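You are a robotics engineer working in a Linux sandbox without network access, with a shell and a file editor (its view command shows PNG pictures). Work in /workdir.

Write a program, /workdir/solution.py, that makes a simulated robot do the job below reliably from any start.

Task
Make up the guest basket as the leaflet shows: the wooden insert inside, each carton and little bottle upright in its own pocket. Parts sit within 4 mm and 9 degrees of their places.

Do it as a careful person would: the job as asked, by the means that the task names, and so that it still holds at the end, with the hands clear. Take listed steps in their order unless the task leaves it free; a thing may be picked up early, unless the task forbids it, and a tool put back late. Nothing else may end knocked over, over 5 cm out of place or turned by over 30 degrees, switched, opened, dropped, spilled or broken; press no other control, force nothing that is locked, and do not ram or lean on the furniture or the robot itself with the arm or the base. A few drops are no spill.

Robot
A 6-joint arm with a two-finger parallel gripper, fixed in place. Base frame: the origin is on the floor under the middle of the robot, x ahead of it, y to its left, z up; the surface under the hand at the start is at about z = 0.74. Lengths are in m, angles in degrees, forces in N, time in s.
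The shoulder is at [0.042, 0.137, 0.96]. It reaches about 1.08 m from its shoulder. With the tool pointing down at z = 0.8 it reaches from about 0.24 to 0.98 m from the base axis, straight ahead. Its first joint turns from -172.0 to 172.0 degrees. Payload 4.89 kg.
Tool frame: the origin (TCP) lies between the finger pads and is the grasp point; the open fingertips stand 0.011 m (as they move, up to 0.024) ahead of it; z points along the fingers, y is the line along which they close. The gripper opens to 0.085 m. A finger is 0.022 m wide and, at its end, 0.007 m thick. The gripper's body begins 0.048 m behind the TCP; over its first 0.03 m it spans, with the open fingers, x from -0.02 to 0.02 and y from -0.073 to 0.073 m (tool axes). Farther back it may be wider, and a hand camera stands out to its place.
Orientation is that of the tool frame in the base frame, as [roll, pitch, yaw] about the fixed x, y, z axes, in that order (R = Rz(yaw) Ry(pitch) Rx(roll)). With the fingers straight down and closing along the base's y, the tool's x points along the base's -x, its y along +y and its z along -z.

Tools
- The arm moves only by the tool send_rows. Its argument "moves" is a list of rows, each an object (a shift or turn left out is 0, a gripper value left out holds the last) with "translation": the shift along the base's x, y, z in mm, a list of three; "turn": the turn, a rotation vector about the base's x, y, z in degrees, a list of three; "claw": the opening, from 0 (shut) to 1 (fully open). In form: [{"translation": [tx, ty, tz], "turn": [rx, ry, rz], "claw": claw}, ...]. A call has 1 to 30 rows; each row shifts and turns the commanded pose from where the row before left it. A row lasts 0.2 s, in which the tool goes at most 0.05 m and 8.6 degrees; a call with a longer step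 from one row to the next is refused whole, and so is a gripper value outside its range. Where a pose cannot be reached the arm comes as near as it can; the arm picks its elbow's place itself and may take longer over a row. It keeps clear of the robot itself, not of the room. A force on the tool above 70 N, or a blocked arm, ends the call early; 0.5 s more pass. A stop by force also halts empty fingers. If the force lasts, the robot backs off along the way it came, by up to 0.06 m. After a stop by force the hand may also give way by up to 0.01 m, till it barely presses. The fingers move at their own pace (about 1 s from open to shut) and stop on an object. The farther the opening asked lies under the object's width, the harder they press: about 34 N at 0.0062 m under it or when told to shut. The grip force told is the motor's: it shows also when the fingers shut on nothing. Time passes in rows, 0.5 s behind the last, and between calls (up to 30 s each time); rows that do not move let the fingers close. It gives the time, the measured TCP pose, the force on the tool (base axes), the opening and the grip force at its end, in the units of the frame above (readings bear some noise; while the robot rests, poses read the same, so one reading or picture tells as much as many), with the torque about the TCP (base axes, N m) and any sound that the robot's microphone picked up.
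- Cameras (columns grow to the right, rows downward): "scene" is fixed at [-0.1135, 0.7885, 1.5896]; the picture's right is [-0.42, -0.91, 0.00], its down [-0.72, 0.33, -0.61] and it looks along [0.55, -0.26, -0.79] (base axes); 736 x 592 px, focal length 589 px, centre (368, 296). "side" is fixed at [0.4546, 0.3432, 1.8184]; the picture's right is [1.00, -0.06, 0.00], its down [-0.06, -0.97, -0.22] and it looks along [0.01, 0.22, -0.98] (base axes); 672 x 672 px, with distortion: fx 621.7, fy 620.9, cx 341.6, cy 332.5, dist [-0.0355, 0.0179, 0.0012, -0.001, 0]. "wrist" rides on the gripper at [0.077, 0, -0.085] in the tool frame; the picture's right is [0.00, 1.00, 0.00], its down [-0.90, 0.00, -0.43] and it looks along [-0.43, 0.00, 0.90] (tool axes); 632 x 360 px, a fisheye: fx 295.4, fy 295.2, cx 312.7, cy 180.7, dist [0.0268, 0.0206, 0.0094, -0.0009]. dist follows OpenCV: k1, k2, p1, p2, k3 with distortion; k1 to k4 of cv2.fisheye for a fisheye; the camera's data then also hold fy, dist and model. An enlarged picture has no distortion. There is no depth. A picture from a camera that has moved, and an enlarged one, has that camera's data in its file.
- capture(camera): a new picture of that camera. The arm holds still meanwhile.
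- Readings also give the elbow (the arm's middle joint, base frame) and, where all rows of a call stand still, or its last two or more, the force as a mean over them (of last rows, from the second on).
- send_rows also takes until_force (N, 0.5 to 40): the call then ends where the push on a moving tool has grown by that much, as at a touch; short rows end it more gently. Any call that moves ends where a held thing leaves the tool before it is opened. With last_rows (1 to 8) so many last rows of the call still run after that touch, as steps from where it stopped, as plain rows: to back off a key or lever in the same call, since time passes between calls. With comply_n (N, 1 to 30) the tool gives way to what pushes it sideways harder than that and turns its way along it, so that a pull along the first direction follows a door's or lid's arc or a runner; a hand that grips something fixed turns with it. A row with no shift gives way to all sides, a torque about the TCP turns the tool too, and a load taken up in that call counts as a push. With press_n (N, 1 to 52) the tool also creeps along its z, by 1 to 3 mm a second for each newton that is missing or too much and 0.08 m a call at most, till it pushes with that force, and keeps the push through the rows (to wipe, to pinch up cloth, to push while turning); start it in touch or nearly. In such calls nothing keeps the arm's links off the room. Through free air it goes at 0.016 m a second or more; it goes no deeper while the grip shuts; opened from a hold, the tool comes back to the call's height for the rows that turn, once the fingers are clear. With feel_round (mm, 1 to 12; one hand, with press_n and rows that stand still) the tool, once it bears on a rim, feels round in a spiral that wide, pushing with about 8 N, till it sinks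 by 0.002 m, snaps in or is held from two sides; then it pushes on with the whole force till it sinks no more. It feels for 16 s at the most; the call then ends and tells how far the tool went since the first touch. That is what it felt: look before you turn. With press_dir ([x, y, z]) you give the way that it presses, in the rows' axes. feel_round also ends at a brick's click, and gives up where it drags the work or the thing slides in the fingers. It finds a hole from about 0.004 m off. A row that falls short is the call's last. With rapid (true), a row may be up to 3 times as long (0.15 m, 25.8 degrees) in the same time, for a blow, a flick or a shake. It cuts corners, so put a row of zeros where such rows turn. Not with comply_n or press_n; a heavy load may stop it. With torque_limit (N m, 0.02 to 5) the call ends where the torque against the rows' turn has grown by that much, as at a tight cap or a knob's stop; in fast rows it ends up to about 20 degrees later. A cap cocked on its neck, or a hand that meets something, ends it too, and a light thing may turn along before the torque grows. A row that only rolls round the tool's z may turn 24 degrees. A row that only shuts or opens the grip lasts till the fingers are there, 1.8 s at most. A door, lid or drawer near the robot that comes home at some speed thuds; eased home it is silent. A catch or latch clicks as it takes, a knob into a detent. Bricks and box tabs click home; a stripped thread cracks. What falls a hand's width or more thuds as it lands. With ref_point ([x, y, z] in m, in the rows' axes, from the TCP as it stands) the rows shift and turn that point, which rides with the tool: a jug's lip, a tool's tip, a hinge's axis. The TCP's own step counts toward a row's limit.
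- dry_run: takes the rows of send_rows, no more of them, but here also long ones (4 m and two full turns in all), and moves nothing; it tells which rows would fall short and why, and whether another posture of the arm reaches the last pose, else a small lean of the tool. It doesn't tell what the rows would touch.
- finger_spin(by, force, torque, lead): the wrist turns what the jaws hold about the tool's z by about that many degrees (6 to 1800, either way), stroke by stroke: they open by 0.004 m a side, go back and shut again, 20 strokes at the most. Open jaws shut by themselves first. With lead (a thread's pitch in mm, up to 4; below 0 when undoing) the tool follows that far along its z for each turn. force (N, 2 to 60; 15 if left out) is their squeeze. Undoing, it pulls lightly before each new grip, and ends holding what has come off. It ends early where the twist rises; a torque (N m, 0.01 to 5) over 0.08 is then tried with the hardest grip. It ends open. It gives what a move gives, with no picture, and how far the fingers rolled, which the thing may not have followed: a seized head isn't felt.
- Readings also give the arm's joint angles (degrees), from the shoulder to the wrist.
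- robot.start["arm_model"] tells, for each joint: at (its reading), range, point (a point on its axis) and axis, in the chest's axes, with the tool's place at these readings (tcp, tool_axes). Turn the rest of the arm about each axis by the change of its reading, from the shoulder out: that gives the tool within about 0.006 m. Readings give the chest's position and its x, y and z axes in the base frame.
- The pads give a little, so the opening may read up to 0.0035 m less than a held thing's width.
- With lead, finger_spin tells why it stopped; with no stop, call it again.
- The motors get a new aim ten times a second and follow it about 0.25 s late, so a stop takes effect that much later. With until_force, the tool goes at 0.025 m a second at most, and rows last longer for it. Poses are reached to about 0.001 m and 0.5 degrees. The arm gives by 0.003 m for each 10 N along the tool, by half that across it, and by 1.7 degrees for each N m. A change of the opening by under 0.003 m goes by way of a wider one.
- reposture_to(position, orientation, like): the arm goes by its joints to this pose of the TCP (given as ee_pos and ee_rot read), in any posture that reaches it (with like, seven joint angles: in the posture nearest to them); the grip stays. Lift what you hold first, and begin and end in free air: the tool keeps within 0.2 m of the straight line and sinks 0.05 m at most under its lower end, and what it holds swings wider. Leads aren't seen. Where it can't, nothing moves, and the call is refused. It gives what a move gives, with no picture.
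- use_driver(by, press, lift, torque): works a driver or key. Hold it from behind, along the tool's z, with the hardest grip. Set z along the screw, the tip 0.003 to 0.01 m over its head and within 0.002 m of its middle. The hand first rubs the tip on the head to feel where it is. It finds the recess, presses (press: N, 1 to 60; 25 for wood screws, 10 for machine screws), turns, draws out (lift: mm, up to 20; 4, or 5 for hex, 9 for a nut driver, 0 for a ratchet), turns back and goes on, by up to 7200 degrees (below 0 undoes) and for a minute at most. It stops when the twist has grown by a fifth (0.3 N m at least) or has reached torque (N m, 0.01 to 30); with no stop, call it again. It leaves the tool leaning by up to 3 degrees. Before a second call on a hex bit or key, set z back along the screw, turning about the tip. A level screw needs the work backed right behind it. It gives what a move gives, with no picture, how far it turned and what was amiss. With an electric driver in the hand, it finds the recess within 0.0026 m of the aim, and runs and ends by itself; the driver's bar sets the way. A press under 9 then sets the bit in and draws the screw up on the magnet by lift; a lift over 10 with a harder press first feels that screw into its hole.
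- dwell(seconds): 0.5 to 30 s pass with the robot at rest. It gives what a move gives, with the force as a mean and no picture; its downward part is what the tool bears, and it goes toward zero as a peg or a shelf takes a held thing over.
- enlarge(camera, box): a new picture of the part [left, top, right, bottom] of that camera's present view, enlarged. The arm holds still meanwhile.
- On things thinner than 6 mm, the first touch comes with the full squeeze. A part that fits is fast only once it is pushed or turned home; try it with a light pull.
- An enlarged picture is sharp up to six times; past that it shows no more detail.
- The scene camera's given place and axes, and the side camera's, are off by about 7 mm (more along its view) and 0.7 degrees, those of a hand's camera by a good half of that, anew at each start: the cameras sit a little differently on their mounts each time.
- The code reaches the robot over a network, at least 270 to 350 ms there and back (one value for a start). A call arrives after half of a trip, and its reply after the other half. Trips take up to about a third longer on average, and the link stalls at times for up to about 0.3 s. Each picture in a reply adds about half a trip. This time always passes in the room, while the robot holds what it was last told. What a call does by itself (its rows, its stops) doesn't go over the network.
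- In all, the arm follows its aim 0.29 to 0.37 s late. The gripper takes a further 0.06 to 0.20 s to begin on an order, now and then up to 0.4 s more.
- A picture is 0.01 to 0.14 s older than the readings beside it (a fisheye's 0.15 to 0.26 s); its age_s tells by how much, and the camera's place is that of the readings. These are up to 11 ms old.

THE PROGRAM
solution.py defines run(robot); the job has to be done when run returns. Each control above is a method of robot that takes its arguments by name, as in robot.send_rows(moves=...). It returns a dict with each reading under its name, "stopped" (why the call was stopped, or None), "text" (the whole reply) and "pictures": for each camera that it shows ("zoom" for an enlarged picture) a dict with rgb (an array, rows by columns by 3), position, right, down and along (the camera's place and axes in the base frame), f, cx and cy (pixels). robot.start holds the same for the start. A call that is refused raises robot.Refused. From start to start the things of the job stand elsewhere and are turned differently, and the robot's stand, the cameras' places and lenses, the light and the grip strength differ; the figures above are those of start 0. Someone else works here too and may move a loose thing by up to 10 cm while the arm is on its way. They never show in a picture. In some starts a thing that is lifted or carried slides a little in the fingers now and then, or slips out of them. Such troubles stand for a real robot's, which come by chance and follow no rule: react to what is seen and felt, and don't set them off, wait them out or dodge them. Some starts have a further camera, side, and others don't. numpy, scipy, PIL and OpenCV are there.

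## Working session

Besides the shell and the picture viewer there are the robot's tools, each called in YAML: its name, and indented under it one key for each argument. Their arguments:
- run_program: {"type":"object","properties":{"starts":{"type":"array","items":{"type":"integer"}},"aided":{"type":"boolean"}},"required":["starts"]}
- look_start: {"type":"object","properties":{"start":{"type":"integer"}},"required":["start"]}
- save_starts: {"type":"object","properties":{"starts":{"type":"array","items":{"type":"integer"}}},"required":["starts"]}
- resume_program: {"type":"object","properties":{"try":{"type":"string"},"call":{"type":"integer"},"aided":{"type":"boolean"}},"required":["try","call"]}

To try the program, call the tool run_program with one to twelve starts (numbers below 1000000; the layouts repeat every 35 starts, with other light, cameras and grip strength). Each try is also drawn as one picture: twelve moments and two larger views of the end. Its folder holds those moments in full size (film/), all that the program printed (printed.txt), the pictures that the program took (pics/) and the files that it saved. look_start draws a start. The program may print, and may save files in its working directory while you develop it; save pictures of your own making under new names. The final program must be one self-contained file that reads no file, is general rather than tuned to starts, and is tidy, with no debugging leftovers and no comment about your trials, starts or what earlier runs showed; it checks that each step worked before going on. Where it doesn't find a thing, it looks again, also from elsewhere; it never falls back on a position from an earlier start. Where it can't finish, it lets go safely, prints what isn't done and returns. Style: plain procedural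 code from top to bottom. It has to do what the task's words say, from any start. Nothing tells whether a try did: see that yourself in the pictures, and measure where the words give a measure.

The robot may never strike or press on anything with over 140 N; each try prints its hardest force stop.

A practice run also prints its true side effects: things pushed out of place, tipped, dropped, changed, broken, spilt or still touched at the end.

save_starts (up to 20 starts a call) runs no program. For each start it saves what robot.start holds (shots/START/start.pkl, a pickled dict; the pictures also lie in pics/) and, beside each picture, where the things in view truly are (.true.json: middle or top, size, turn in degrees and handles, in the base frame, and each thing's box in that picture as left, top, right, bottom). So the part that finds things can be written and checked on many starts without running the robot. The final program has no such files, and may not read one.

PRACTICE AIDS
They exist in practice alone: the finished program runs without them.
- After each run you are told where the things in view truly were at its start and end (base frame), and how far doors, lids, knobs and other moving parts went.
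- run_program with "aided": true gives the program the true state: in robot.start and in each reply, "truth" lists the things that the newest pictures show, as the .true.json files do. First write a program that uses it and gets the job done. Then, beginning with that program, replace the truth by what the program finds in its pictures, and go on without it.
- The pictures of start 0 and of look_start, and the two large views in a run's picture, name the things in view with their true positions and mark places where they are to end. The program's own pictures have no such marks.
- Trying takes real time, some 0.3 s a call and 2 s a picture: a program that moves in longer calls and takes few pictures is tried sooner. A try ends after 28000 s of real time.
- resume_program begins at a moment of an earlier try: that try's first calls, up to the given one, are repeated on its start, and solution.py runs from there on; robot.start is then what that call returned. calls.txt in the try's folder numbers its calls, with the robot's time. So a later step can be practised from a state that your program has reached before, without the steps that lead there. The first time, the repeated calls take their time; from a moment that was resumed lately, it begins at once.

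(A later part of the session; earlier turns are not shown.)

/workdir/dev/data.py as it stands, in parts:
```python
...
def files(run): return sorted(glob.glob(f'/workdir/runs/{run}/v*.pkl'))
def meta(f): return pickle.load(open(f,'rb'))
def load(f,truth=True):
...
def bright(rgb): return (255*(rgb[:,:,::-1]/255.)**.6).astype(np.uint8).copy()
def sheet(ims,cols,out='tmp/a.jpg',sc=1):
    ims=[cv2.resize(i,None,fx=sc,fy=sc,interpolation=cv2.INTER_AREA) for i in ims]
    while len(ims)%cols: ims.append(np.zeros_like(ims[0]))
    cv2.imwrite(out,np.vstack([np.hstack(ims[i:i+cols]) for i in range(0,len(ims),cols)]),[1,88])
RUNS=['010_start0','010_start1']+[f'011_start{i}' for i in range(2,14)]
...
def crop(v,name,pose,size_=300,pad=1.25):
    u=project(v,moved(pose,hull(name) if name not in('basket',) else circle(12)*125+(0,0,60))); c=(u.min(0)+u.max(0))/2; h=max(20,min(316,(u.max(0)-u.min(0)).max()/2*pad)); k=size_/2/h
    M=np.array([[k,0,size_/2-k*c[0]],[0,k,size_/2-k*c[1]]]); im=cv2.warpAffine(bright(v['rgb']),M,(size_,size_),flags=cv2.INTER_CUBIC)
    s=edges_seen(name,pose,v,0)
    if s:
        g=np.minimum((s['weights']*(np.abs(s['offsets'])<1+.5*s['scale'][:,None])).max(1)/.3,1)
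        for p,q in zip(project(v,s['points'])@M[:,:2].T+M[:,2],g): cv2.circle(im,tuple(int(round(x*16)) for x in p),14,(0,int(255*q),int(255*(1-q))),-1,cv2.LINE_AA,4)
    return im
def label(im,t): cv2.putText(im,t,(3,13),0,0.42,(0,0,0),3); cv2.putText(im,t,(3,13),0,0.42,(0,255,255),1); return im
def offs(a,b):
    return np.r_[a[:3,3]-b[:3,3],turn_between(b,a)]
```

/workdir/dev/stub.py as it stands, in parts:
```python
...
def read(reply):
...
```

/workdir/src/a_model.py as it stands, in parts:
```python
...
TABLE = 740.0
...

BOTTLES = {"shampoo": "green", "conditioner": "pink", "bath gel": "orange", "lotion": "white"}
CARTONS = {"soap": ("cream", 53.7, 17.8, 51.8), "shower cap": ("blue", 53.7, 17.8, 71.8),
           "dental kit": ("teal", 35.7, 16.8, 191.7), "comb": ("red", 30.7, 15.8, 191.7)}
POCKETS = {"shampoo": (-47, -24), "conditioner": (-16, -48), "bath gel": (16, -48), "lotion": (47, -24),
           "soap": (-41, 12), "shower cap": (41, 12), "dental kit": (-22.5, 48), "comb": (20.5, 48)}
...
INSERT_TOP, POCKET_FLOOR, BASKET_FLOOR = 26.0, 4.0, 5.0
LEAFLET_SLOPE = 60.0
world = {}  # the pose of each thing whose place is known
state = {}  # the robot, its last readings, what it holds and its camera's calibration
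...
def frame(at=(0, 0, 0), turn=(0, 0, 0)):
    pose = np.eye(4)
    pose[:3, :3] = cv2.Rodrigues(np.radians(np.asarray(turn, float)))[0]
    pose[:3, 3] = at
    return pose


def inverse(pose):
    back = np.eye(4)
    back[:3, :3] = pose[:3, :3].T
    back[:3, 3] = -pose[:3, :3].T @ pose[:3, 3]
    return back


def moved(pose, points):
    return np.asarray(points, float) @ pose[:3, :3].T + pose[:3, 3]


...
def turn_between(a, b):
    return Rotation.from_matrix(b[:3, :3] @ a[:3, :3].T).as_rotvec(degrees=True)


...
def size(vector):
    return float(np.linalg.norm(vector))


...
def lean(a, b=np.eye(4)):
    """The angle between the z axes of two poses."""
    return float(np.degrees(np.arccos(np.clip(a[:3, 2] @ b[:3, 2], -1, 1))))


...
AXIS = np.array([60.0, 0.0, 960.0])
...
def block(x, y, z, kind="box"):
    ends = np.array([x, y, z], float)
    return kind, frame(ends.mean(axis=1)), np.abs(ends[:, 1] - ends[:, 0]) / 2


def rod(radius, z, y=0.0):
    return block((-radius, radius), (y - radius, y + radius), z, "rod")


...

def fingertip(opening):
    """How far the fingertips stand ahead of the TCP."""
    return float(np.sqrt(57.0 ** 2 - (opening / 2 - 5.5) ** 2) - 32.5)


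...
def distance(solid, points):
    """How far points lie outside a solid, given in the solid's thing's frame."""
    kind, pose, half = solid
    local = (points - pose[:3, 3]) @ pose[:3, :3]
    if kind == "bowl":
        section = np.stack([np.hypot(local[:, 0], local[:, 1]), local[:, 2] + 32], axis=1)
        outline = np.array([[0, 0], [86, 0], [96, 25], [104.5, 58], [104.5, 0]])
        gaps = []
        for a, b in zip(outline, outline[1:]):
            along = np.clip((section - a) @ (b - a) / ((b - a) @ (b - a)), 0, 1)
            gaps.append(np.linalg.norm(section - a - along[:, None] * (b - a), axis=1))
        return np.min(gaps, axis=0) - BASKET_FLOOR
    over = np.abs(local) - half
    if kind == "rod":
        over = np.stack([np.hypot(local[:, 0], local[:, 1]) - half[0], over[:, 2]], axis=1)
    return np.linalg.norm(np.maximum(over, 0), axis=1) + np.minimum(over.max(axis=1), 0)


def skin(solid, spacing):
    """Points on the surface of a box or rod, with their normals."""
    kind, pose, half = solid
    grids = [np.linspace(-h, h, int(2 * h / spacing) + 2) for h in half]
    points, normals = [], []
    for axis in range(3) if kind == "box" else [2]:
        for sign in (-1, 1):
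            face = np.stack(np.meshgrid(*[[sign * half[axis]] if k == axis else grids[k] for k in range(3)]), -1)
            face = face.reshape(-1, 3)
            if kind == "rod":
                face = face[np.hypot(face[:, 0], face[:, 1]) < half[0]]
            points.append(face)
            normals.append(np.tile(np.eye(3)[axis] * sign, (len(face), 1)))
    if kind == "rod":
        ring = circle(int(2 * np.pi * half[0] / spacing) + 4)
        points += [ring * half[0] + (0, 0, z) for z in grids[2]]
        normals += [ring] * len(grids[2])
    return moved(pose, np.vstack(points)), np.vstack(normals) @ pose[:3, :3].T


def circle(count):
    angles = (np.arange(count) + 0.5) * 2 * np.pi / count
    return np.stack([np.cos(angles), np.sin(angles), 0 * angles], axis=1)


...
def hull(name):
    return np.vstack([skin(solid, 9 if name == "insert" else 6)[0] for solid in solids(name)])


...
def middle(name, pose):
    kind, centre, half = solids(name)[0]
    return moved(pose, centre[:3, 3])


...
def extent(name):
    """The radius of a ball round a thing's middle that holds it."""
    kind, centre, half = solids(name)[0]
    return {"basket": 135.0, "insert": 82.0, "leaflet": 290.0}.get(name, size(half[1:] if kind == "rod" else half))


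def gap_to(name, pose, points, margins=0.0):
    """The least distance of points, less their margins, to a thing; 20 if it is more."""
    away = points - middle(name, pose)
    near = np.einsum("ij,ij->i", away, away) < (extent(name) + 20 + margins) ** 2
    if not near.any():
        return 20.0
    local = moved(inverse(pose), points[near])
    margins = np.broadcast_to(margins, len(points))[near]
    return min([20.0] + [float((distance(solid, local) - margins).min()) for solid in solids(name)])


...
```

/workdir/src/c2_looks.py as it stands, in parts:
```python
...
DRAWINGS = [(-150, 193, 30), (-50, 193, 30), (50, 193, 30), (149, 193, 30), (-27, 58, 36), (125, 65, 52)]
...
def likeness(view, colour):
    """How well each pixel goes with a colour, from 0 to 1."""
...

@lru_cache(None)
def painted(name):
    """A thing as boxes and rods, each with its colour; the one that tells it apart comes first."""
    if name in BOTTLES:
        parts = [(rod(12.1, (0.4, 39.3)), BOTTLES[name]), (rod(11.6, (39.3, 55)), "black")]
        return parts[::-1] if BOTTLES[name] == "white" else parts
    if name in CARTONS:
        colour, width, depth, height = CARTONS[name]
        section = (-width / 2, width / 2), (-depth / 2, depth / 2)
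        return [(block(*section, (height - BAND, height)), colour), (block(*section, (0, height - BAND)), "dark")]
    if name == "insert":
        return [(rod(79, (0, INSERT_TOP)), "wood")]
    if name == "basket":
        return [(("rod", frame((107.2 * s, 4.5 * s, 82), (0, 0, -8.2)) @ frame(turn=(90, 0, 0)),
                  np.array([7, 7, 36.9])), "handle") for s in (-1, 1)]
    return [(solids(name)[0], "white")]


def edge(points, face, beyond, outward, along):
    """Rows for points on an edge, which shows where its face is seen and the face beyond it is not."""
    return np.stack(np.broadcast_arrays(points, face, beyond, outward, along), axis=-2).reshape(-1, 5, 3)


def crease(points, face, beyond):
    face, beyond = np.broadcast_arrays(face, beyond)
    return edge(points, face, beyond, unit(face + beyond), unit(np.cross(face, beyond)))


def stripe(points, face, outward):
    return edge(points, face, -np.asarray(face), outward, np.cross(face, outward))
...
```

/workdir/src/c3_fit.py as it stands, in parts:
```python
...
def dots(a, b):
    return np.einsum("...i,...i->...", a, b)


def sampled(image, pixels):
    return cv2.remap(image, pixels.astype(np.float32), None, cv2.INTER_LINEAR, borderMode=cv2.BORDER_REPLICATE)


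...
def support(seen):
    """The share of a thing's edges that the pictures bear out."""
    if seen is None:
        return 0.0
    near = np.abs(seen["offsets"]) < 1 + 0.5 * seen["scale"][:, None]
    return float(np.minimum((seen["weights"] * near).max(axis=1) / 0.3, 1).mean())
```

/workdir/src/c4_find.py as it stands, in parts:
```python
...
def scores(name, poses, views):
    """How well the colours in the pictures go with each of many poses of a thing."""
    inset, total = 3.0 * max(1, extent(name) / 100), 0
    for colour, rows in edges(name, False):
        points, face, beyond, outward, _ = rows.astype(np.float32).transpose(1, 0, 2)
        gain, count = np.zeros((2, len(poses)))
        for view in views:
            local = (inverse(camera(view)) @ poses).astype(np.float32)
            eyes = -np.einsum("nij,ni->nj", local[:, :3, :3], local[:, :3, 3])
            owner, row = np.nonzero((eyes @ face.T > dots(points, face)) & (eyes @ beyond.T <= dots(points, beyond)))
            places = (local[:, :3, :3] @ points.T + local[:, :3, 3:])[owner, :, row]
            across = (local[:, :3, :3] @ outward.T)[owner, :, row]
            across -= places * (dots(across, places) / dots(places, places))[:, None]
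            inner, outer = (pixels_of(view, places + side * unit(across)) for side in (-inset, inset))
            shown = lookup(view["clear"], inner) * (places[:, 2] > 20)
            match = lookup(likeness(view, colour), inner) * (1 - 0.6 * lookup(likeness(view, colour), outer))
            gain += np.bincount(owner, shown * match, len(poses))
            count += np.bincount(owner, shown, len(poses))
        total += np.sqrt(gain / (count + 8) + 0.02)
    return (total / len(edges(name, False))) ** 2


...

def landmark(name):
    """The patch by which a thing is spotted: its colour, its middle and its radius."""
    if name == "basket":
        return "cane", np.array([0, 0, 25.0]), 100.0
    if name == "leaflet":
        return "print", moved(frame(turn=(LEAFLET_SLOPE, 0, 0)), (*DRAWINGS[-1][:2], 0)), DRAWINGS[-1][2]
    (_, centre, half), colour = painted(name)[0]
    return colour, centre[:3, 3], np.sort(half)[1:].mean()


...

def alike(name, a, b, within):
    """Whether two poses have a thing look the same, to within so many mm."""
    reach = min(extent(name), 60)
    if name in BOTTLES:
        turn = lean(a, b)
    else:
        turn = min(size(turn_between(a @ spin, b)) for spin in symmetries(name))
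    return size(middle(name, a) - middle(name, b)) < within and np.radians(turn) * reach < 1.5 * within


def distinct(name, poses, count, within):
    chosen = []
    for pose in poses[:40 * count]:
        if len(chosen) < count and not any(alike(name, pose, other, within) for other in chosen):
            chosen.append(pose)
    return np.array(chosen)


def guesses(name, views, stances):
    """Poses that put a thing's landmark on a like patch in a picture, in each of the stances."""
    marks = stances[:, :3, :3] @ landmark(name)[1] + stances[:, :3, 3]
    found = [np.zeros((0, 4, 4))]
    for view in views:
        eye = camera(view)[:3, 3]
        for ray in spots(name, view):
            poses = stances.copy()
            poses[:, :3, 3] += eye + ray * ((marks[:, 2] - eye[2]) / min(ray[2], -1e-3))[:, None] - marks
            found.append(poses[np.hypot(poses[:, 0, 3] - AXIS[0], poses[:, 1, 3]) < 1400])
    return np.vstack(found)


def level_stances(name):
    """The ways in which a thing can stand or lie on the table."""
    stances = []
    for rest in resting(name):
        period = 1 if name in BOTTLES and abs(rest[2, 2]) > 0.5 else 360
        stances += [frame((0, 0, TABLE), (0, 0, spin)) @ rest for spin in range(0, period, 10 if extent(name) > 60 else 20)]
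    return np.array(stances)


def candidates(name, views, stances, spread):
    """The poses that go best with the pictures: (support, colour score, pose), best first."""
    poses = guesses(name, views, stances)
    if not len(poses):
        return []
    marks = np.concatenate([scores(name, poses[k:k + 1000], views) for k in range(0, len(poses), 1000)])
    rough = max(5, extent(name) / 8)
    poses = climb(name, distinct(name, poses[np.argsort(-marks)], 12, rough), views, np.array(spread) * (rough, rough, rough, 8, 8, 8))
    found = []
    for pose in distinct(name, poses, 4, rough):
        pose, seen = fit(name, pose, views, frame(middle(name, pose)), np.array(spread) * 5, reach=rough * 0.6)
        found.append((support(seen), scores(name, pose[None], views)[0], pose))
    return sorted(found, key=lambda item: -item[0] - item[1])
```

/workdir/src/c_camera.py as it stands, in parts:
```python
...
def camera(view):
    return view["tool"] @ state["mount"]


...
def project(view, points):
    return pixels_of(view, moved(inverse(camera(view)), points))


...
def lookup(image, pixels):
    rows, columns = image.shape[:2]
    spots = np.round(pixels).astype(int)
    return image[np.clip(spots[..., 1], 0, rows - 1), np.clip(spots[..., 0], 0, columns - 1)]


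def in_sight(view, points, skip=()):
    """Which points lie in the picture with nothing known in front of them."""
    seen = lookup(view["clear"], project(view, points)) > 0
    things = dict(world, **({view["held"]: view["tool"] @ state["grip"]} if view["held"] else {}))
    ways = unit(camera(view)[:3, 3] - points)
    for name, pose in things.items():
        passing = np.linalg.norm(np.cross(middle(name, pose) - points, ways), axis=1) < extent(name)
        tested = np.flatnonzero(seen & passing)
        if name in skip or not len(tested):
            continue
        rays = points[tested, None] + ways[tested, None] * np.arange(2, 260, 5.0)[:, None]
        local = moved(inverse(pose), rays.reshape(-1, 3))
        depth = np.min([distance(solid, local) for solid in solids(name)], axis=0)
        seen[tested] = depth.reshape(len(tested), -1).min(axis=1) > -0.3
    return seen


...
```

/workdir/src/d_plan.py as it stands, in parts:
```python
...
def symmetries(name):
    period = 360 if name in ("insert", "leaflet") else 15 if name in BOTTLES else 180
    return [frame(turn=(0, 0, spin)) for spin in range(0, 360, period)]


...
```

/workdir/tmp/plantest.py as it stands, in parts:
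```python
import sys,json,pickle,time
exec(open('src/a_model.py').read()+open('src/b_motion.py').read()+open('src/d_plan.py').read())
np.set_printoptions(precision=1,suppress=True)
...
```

View /workdir/tmp/b.jpg

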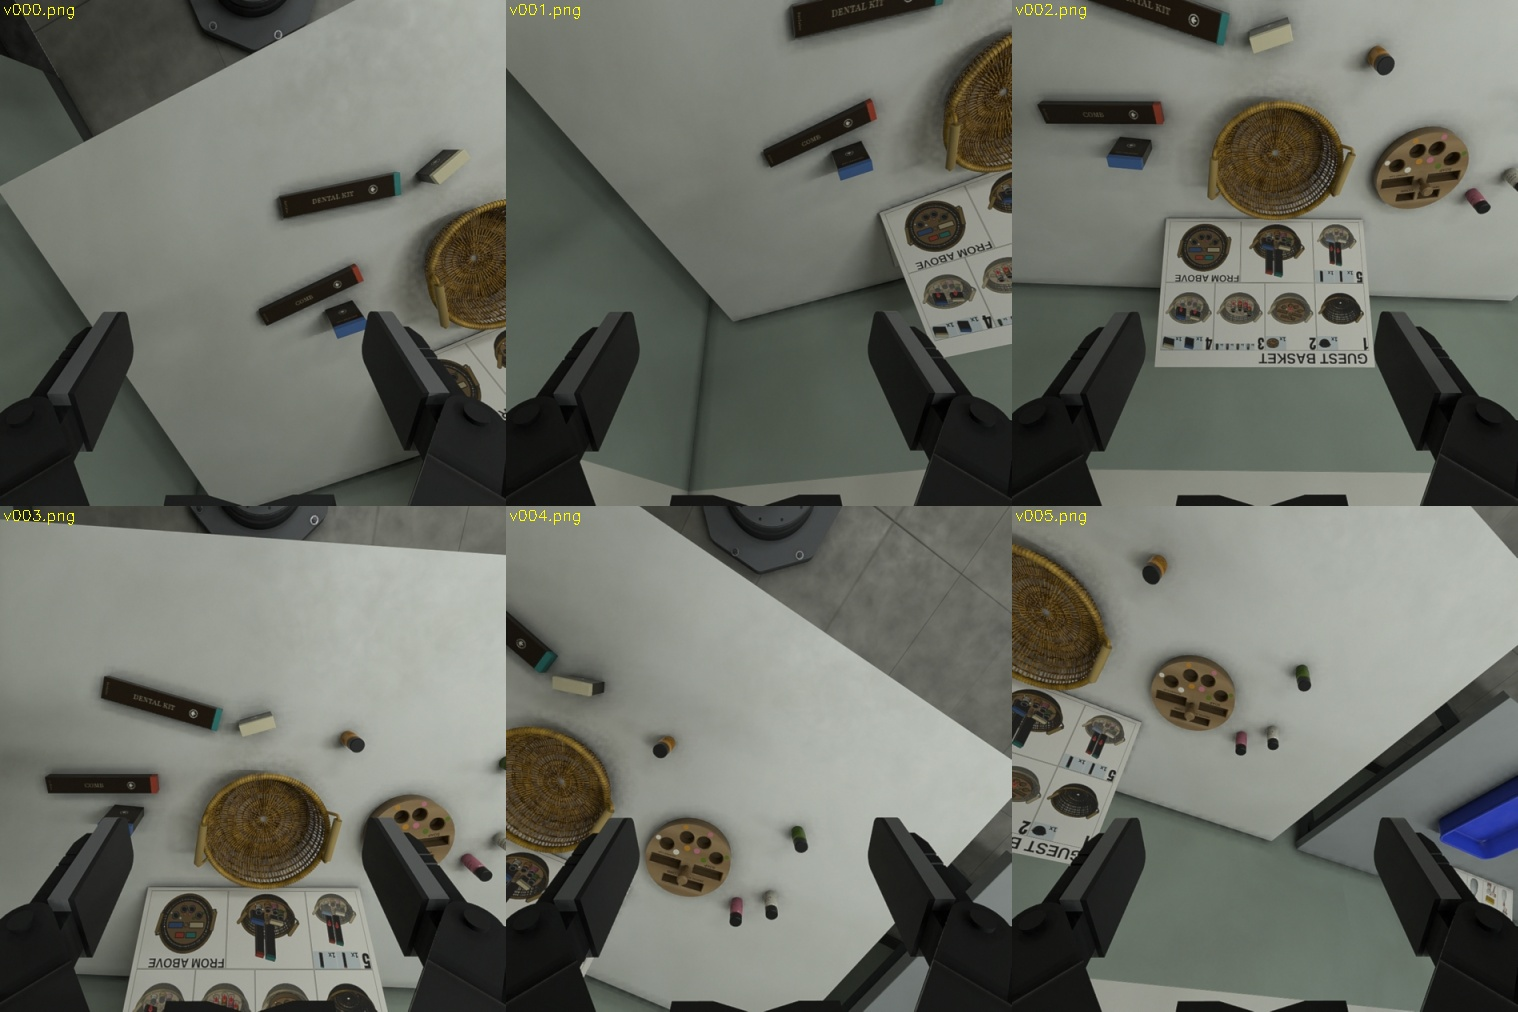

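```bash
cd /workdir; export OMP_NUM_THREADS=1 OPENBLAS_NUM_THREADS=1
python3 - <<'E'
s=open('src/a_model.py').read()
a=s.index('@lru_cache(None)\ndef solids'); b=s.index('def fingertip')
s=s[:a]+'''@lru_cache(None)
def solids(name):
    """The room that a thing takes up."""
    if name in BOTTLES:
        return [rod(12.1, (0, 55))]
    if name in CARTONS:
        _, width, depth, height = CARTONS[name]
        return [block((-width / 2, width / 2), (-depth / 2, depth / 2), (0, height))]
    if name == "insert":
        return [rod(79, (0, INSERT_TOP)), rod(9.5, (INSERT_TOP, 66), 12)]
    if name == "basket":
        handles = [("rod", frame((107.2 * s, 4.5 * s, 82), (0, 0, -8.2)) @ frame(turn=(90, 0, 0)), np.array([7, 7, 36.9]))
                   for s in (-1, 1)]
        return [("bowl", frame(), np.array([[0, 0], [86, 0], [96, 25], [104.5, 58]]))] + handles
    board = frame(turn=(LEAFLET_SLOPE, 0, 0)) @ frame((0, 152, -2))
    stand = [block((-210, 210), (y, 193), (0, y * 1.7)) for y in (40, 80, 120)]
    return [("box", board, np.array([210.0, 152, 3]))] + stand


@lru_cache(None)
def obstacles(name):
    """A thing's solids, with the room under its overhangs, which can't be reached from above."""
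    if name != "basket":
        return solids(name)
    handles = [("box", frame((107 * s, 4.5 * s, 44.5), (0, 0, -8)), np.array([8.0, 45, 44.5])) for s in (-1, 1)]
    return [("bowl", frame(), np.vstack([solids(name)[0][2], (104.5, 0)]))] + handles


'''+s[b:]
s=s.replace('''        section = np.stack([np.hypot(local[:, 0], local[:, 1]), local[:, 2] + 32], axis=1)
        outline = np.array([[0, 0], [86, 0], [96, 25], [104.5, 58], [104.5, 0]])
        gaps = []
        for a, b in zip(outline, outline[1:]):''','''        section = np.stack([np.hypot(local[:, 0], local[:, 1]), local[:, 2]], axis=1)
        gaps = []
        for a, b in zip(half, half[1:]):''')
s=s.replace('''def skin(solid''','''def depth_outside(name, pose, points):
    local = moved(inverse(pose), points)
    return np.min([distance(solid, local) for solid in solids(name)], axis=0)


def skin(solid''')
s=s.replace('{"basket": 135.0,','{"basket": 150.0,')
s=s.replace('float((distance(solid, local) - margins).min()) for solid in solids(name)])','float((distance(solid, local) - margins).min()) for solid in obstacles(name)])')
open('src/a_model.py','w').write(s)

s=open('src/c2_looks.py').read()
s=s.replace('''        return [(("rod", frame((107.2 * s, 4.5 * s, 82), (0, 0, -8.2)) @ frame(turn=(90, 0, 0)),
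                  np.array([7, 7, 36.9])), "handle") for s in (-1, 1)]''','''        return [(handle, "handle") for handle in solids(name)[1:]]''')
open('src/c2_looks.py','w').write(s)

s=open('src/c_camera.py').read()
s=s.replace('''        local = moved(inverse(pose), rays.reshape(-1, 3))
        depth = np.min([distance(solid, local) for solid in solids(name)], axis=0)
        seen[tested] = depth.reshape(len(tested), -1).min(axis=1) > -0.3''','''        seen[tested] = depth_outside(name, pose, rays.reshape(-1, 3)).reshape(len(tested), -1).min(axis=1) > -0.3''')
open('src/c_camera.py','w').write(s)

s=open('src/c4_find.py').read()
s=s.replace('''            match = lookup(likeness(view, colour), inner) * (1 - 0.6 * lookup(likeness(view, colour), outer))
''','''            step = lookup(view["tones"], inner) - lookup(view["tones"], outer)
            match = lookup(likeness(view, colour), inner) * (1 - 0.4 * lookup(likeness(view, colour), outer))
            match = match * (1 - 0.02 / (dots(step, step) + 0.025))
''')
a=s.index('def landmark'); b=s.index('def alike')
s=s[:a]+'''def landmarks(name):
    """The patches by which a thing is spotted: colour, middle and radius."""
    if name == "basket":
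        return [("cane", np.array([0, 0, 25.0]), 100.0)]
    if name == "leaflet":
        return [("print", moved(frame(turn=(LEAFLET_SLOPE, 0, 0)), (x, y, 0)), radius) for x, y, radius in DRAWINGS[-1:]]
    return [(colour, centre[:3, 3], np.sort(half)[1:].mean()) for (_, centre, half), colour in painted(name)
            if colour not in ("white", "dark")]


def spots(view, colour, radius):
    """The directions in which a picture shows patches of this colour and size."""
    eye = camera(view)
    radius *= view["f"] * max(0.5, -eye[2, 2]) / max(80, eye[2, 3] - TABLE - 30)
    shrink = max(1, radius / 5)
    image = likeness(view, colour).astype(np.float32) * view["clear"]
    image = cv2.resize(image, None, fx=1 / shrink, fy=1 / shrink, interpolation=cv2.INTER_AREA)
    near, far = (cv2.GaussianBlur(image, (0, 0), part * radius / shrink) for part in (0.5, 1.5))
    blobs = near - 0.8 * far
    rows, columns = np.nonzero((blobs >= cv2.dilate(blobs, np.ones((5, 5)))) & (blobs > 0.08))
    best = np.argsort(-blobs[rows, columns])[:16]
    pixels = (np.c_[columns, rows][best] + 0.5) * shrink - 0.5
    return np.c_[(pixels - view["centre"]) / view["f"], np.ones(len(best))] @ eye[:3, :3].T


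'''+s[b:]
a=s.index('def guesses'); b=s.index('def level_stances')
s=s[:a]+'''def possible(name, poses):
    """Which of many poses have a thing within reach and not inside another."""
    middles = (poses @ solids(name)[0][1])[:, :3, 3]
    fine = np.hypot(middles[:, 0] - AXIS[0], middles[:, 1]) < 1400
    for other, pose in world.items():
        if other != name and name in POCKETS:
            fine &= depth_outside(other, pose, middles) > (0 if other == "insert" else solids(name)[0][2].min() - 3)
    return fine


def guesses(name, views, stances):
    """Poses that put one of a thing's landmarks on a like patch in a picture, in each of the stances."""
    found = [np.zeros((0, 4, 4))]
    for view, (colour, centre, radius) in product(views, landmarks(name)):
        eye, marks = camera(view)[:3, 3], stances[:, :3, :3] @ centre + stances[:, :3, 3]
        heights, level = np.unique(np.round(marks[:, 2]), return_inverse=True)
        for ray in spots(view, colour, radius):
            places = eye + ray * ((heights - eye[2]) / min(ray[2], -1e-3))[:, None]
            poses = stances.copy()
            poses[:, :2, 3] += (places[level] - marks)[:, :2]
            found.append(poses[in_sight(view, places, skip=(name,))[level]])
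    poses = np.vstack(found)
    return poses[possible(name, poses)]


'''+s[b:]
s=s.replace('''    for pose in distinct(name, poses, 4, rough):''','''    for pose in distinct(name, poses[possible(name, poses)], 4, rough):''')
open('src/c4_find.py','w').write(s)
E
cat > tmp/find1.py <<'E'
exec(open('dev/data.py').read())
M=pickle.load(open('tmp/mounts.pkl','rb'))
LEVEL=(1,1,0,0,0,1)
for run in [RUNS[int(a)] for a in sys.argv[1:]]:
    state.pop('mount',None)
    V=[load(f,False) for f in files(run)[:6]]; world.clear()
    T={}
    for v in V: T.update(v['d']['true'])
    W=meta(files(run)[7])['world']
    if 'leaflet' in W: T['leaflet']=W['leaflet']
    o='';t0=time.time()
    for n in ['leaflet','basket','insert']+list(CARTONS)[::-1]+list(BOTTLES):
        C=candidates(n,V,level_stances(n),LEVEL)
        if n=='insert':
            for k in range(2):
                for m in ('basket','insert'):
                    p=world.get(m,C[0][2]); world[m],s=fit(m,p,V,p,(5,5,0,0,0,3),6/(k+1),(3,3,3,.4,.4,.4))
            o+=' mount %s\n'%offs(inverse(M[run])@state['mount'],np.eye(4))
            C=candidates(n,V,level_stances(n),LEVEL)
        s,c,p=C[0]
        rest=[x for x in C if not alike(n,x[2],p,8)]+[(0,0,0)]
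        e='?' if n not in T else '%.1f/%.0f'%(size(middle(n,p)-middle(n,T[n])), lean(p,T[n]) if n in BOTTLES else min(size(turn_between(p@q,T[n])) for q in symmetries(n)))
        o+=' |%s %.0f %.0f (%.0f %.0f) %s'%(n[:4],s*100,c*100,rest[0][0]*100,rest[0][1]*100,e)
        if C: world[n]=C[0][2]
    print(run,'%.0fs'%(time.time()-t0),o)
E
(timeout 550 python3 -u tmp/find1.py 0 1 2 3 4 5 6 > tmp/o1.txt 2>&1 & timeout 550 python3 -u tmp/find1.py 7 8 9 10 11 12 13 > tmp/o2.txt 2>&1; wait); cat tmp/o1.txt tmp/o2.txt
```

```text
010_start0 9s  |leaf 80 60 (54 43) ? |bask 69 69 (53 31) 3.3/0 mount [ 0.74 -1.36  0.32 -0.34 -0.05  0.18]
 |inse 92 75 (63 11) 2.8/0 |comb 96 84 (53 57) 2.5/0 |dent 97 85 (42 52) 2.3/0 |show 96 80 (36 20) 2.7/1 |soap 86 65 (44 33) 2.4/0 |sham 91 69 (59 30) 2.0/0 |cond 86 64 (34 32) 2.7/0 |bath 86 63 (42 33) 2.8/0 |loti 82 63 (30 34) 3.1/0
010_start1 8s  |leaf 90 58 (56 31) ? |bask 75 83 (59 33) 2.7/0 mount [-1.23 -0.81  0.2  -0.25  0.02 -0.03]
 |inse 93 80 (28 7) 2.3/0 |comb 98 85 (71 66) 1.8/0 |dent 98 81 (59 54) 1.4/0 |show 96 79 (34 33) 2.2/1 |soap 93 76 (24 26) 2.1/0 |sham 83 68 (59 30) 1.0/0 |cond 82 60 (58 29) 2.3/0 |bath 76 65 (24 23) 1.7/0 |loti 84 61 (39 40) 1.8/0
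011_start2 8s  |leaf 71 63 (64 43) ? |bask 83 82 (54 40) 2.8/0 mount [-2.01  2.09  0.22 -0.05  0.33 -0.11]
 |inse 90 76 (65 13) 3.7/0 |comb 98 84 (75 65) 3.5/0 |dent 96 83 (63 56) 3.1/0 |show 94 80 (27 30) 3.2/1 |soap 92 59 (44 24) 2.5/0 |sham 91 61 (47 40) 3.3/0 |cond 93 68 (49 43) 4.8/0 |bath 75 60 (25 27) 2.4/0 |loti 76 52 (47 40) 4.2/0
011_start3 8s  |leaf 66 56 (41 39) ? |bask 59 80 (47 36) 4.3/1 mount [ 0.24 -2.9   0.07 -0.44 -0.01 -0.55]
 |inse 92 73 (63 13) 2.4/1 |comb 98 83 (68 64) 1.4/0 |dent 99 84 (66 62) 0.9/0 |show 73 47 (16 30) 0.3/1 |soap 94 73 (47 29) 1.7/1 |sham 84 41 (65 28) 1.2/0 |cond 88 70 (56 28) 1.9/0 |bath 88 66 (31 28) 1.7/0 |loti 78 60 (39 35) 3.1/0
011_start4 8s  |leaf 91 62 (59 35) 13.0/1 |bask 78 83 (55 38) 4.0/0 mount [-1.85 -3.37  0.38 -0.5  -0.06 -0.05]
 |inse 89 64 (30 11) 4.5/1 |comb 99 85 (70 62) 2.7/0 |dent 99 83 (65 59) 2.6/0 |show 92 81 (27 28) 3.1/1 |soap 84 62 (48 26) 2.4/0 |sham 88 62 (42 37) 3.9/0 |cond 78 70 (26 28) 2.4/0 |bath 90 61 (46 36) 3.7/0 |loti 74 57 (39 40) 3.0/0
011_start5 8s  |leaf 77 62 (50 43) 14.2/0 |bask 83 79 (61 48) 5.1/1 mount [-2.39  1.11  0.46 -0.31 -0.15  0.32]
 |inse 91 68 (58 13) 8.1/0 |comb 98 84 (52 69) 4.7/0 |dent 97 85 (41 60) 4.5/0 |show 90 77 (0 0) 5.7/0 |soap 74 50 (19 26) 3.8/0 |sham 83 67 (32 33) 4.3/0 |cond 80 67 (53 27) 6.1/0 |bath 76 38 (46 32) 4.0/0 |loti 72 58 (37 34) 4.3/0
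011_start6 8s  |leaf 60 63 (40 37) 7.3/1 |bask 59 80 (38 39) 6.9/2 mount [-2.27  2.78  0.93 -0.06  0.17  0.14]
 |inse 88 77 (63 11) 4.1/0 |comb 97 83 (79 62) 4.4/0 |dent 86 83 (40 48) 3.8/0 |show 87 68 (15 24) 4.0/0 |soap 77 43 (32 27) 3.6/0 |sham 92 58 (53 42) 4.7/0 |cond 87 62 (43 40) 3.5/0 |bath 76 55 (33 31) 4.1/0 |loti 62 57 (42 39) 6.6/0
011_start7 8s  |leaf 80 59 (48 39) ? |bask 52 74 (45 33) 3.0/1 mount [ 0.18 -2.45 -0.61 -0.49  0.02 -0.38]
 |inse 91 77 (59 11) 1.9/0 |comb 99 84 (65 70) 2.9/0 |dent 94 82 (63 58) 2.2/0 |show 86 65 (50 32) 2.3/0 |soap 18 25 (18 23) 40.5/95 |sham 82 63 (61 27) 1.0/0 |cond 82 59 (26 25) 1.6/0 |bath 75 49 (55 20) 1.6/0 |loti 75 56 (42 42) 3.9/0
011_start8 8s  |leaf 75 60 (51 40) ? |bask 63 80 (48 46) 7.5/0 mount [-4.2  -0.02  1.09 -0.17  0.3   0.14]
 |inse 92 76 (59 14) 2.6/0 |comb 96 85 (37 58) 2.3/0 |dent 76 79 (51 49) 2.0/0 |show 89 79 (0 0) 2.2/0 |soap 89 62 (27 22) 2.4/0 |sham 77 50 (66 28) 1.8/0 |cond 89 64 (47 42) 3.3/0 |bath 77 40 (54 25) 2.3/0 |loti 77 52 (59 49) 2.8/0
011_start9 9s  |leaf 60 56 (36 35) 4.0/1 |bask 47 72 (36 34) 3.7/1 mount [ 1.37  1.31  0.02 -0.05 -0.07 -0.17]
 |inse 87 76 (55 11) 3.2/0 |comb 95 77 (58 54) 2.8/1 |dent 84 83 (61 61) 3.4/1 |show 84 68 (42 33) 3.6/1 |soap 81 42 (24 29) 1.7/0 |sham 87 66 (31 29) 3.3/0 |cond 81 65 (37 36) 4.1/0 |bath 79 55 (47 29) 4.7/0 |loti 75 52 (36 36) 2.0/0
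011_start10 9s  |leaf 86 60 (59 40) 1.7/0 |bask 58 77 (36 31) 2.8/0 mount [ 0.24  1.29  0.57 -0.04  0.   -0.05]
 |inse 92 74 (64 9) 1.4/1 |comb 95 82 (64 59) 1.6/1 |dent 93 80 (56 55) 2.5/0 |show 95 82 (26 29) 1.3/0 |soap 79 58 (35 37) 1.4/0 |sham 84 59 (61 28) 0.8/0 |cond 87 66 (31 36) 1.7/0 |bath 90 62 (41 33) 2.7/0 |loti 83 55 (27 41) 2.0/0
011_start11 9s  |leaf 86 60 (49 38) 2.4/0 |bask 50 71 (37 33) 3.5/0 mount [ 0.42 -0.2  -0.05 -0.35  0.09 -0.19]
 |inse 90 79 (60 11) 3.5/0 |comb 96 79 (40 57) 3.3/0 |dent 89 79 (51 45) 3.2/0 |show 96 83 (55 48) 5.2/0 |soap 97 73 (32 23) 3.8/0 |sham 81 63 (56 30) 2.3/0 |cond 87 67 (56 29) 3.8/0 |bath 79 53 (55 28) 3.2/0 |loti 75 59 (40 41) 4.6/0
011_start12 9s  |leaf 77 58 (46 37) 3.6/1 |bask 67 70 (46 32) 1.9/0 mount [-0.62  2.02  1.23 -0.15  0.14 -0.  ]
 |inse 86 74 (57 10) 4.7/0 |comb 89 80 (58 64) 4.0/1 |dent 90 87 (47 52) 3.4/0 |show 82 55 (22 11) 4.1/0 |soap 72 49 (33 26) 4.1/0 |sham 87 62 (32 33) 4.5/0 |cond 88 52 (34 26) 3.5/0 |bath 72 49 (33 30) 4.6/0 |loti 59 45 (56 47) 54.2/90
011_start13 8s  |leaf 74 57 (47 34) 5.3/0 |bask 75 84 (49 36) 3.2/0 mount [ 0.4  -0.72 -0.27 -0.27 -0.04 -0.21]
 |inse 89 70 (60 13) 3.4/0 |comb 98 84 (80 61) 1.5/0 |dent 80 77 (57 51) 2.3/1 |show 92 81 (0 0) 3.0/0 |soap 88 64 (52 34) 2.8/0 |sham 90 61 (47 41) 4.0/0 |cond 86 62 (39 36) 2.0/0 |bath 86 53 (41 32) 2.8/0 |loti 72 55 (49 44) 3.9/0
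```

```bash
cd /workdir; export OMP_NUM_THREADS=1 OPENBLAS_NUM_THREADS=1
cat > tmp/find2.py <<'E'
exec(open('dev/data.py').read())
M=pickle.load(open('tmp/mounts.pkl','rb'))
ims=[]
for r,n in [(7,'soap'),(12,'lotion'),(5,'bath gel'),(3,'shampoo'),(9,'soap')]:
    run=RUNS[r]; state['mount']=M[run]
    V=[load(f) for f in files(run)[:6]]
    p=[v['d']['true'][n] for v in V if n in v['d']['true']][0]
    print(r,n,scores(n,p[None],V),support(fit(n,p,V,p,(2,2,0,0,0,3),2)[1]))
    k=0
    for v in V:
        if in_sight(v,moved(p,hull(n)),skip=(n,)).any() and k<3:
            k+=1
            ims.append(label(crop(v,n,p,240,1.8),'%d %s %.2f'%(r,n,scores(n,p[None],[v])[0])))
            c=painted(n)[0][1] if n!='lotion' else 'white'
            w=dict(v); w['rgb']=np.repeat((likeness(v,c).astype(np.float32)**(1/.6)*255).astype(np.uint8)[...,None],3,2)
            ims.append(crop(w,n,p,240,1.8))
    while len(ims)%6: ims.append(ims[-1]*0)
sheet(ims,6)
E
timeout 500 python3 -u tmp/find2.py
```

```text
7 soap [0.37] 0.8192565455465859
12 lotion [0.48] 0.5293715910141524
5 bath gel [0.29] 0.6851648717194398
3 shampoo [0.39] 0.7406967326947287
9 soap [0.41] 0.8171484651217376
```

View /workdir/tmp/a.jpg

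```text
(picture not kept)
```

```bash
cd /workdir; export OMP_NUM_THREADS=1 OPENBLAS_NUM_THREADS=1
cat > tmp/mouth.py <<'E'
exec(open('dev/data.py').read())
M=pickle.load(open('tmp/mounts.pkl','rb'))
ims=[]
for r in (0,2,3,4,8,9,10,13):
    run=RUNS[r]; state['mount']=M[run]
    F=[f for f in files(run) if meta(f)['held'] in ('shampoo','dental kit')]
    for f in (F[0],[f for f in F if meta(f)['tag']=='look_put'][0]):
        v=load(f); p,s=fit('insert',world['insert'],[v],world['insert'],(3,3,0,0,0,2),2)
        # top view of the insert
        k=2.2; g=(np.arange(380)-189.5)/k; X,Y=np.meshgrid(g,-g)
        u=project(v,moved(p,np.dstack([X,Y,X*0+26])))
        im=bright(sampled(v['rgb'],u))
        for n,(x,y) in POCKETS.items():
            c=lambda a,b:(int((a*k+189.5)*16),int((189.5-b*k)*16))
            if n in BOTTLES: 
                for q in circle(12)*14.6: cv2.circle(im,c(x+q[0],y+q[1]),12,(0,255,0),-1,cv2.LINE_AA,4)
            else:
                w,d=CARTONS[n][1]/2+1.15+1.5,CARTONS[n][2]/2+1.1+1.5
                for a in (-1,0,1):
                    for b in (-1,0,1):
                        if a or b: cv2.circle(im,c(x+a*w,y+b*d),12,(0,255,0),-1,cv2.LINE_AA,4)
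        ims.append(label(im,'%d %s sup %.2f off %s'%(r,f[-8:-4],support(s),offs(p,world['insert'])[[0,1,5]].round(1))))
sheet(ims,4)
E
timeout 500 python3 -u tmp/mouth.py
```

```text
Traceback (most recent call last):
  File "/workdir/tmp/mouth.py", line 7, in <module>
    for f in (F[0],[f for f in F if meta(f)['tag']=='look_put'][0]):
                   ~~~~~~~~~~~~~~~~~~~~~~~~~~~~~~~~~~~~~~~~~~~~^^^
IndexError: list index out of range
```

View /workdir/tmp/a.jpg

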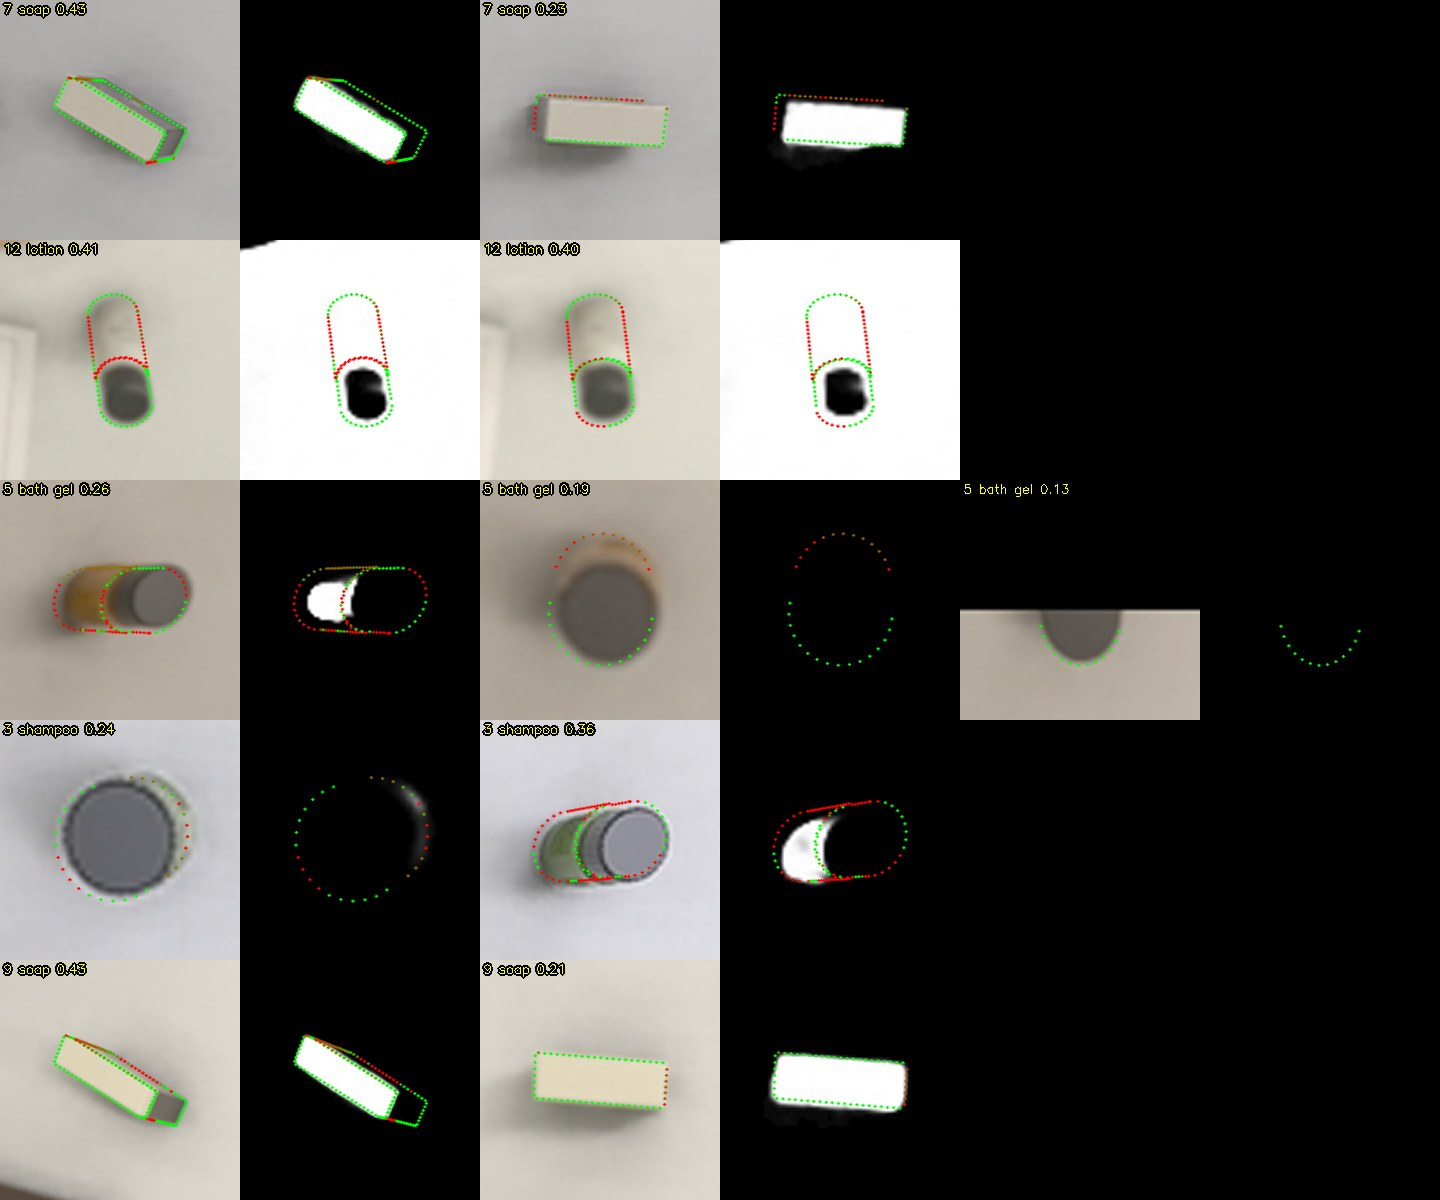

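```bash
cd /workdir; export OMP_NUM_THREADS=1 OPENBLAS_NUM_THREADS=1
sed -i 's/for r in (0,2,3,4,8,9,10,13)/for r in (2,4,6,8,9,13)/' tmp/mouth.py; timeout 500 python3 -u tmp/mouth.py
```

```text
(no output)
```

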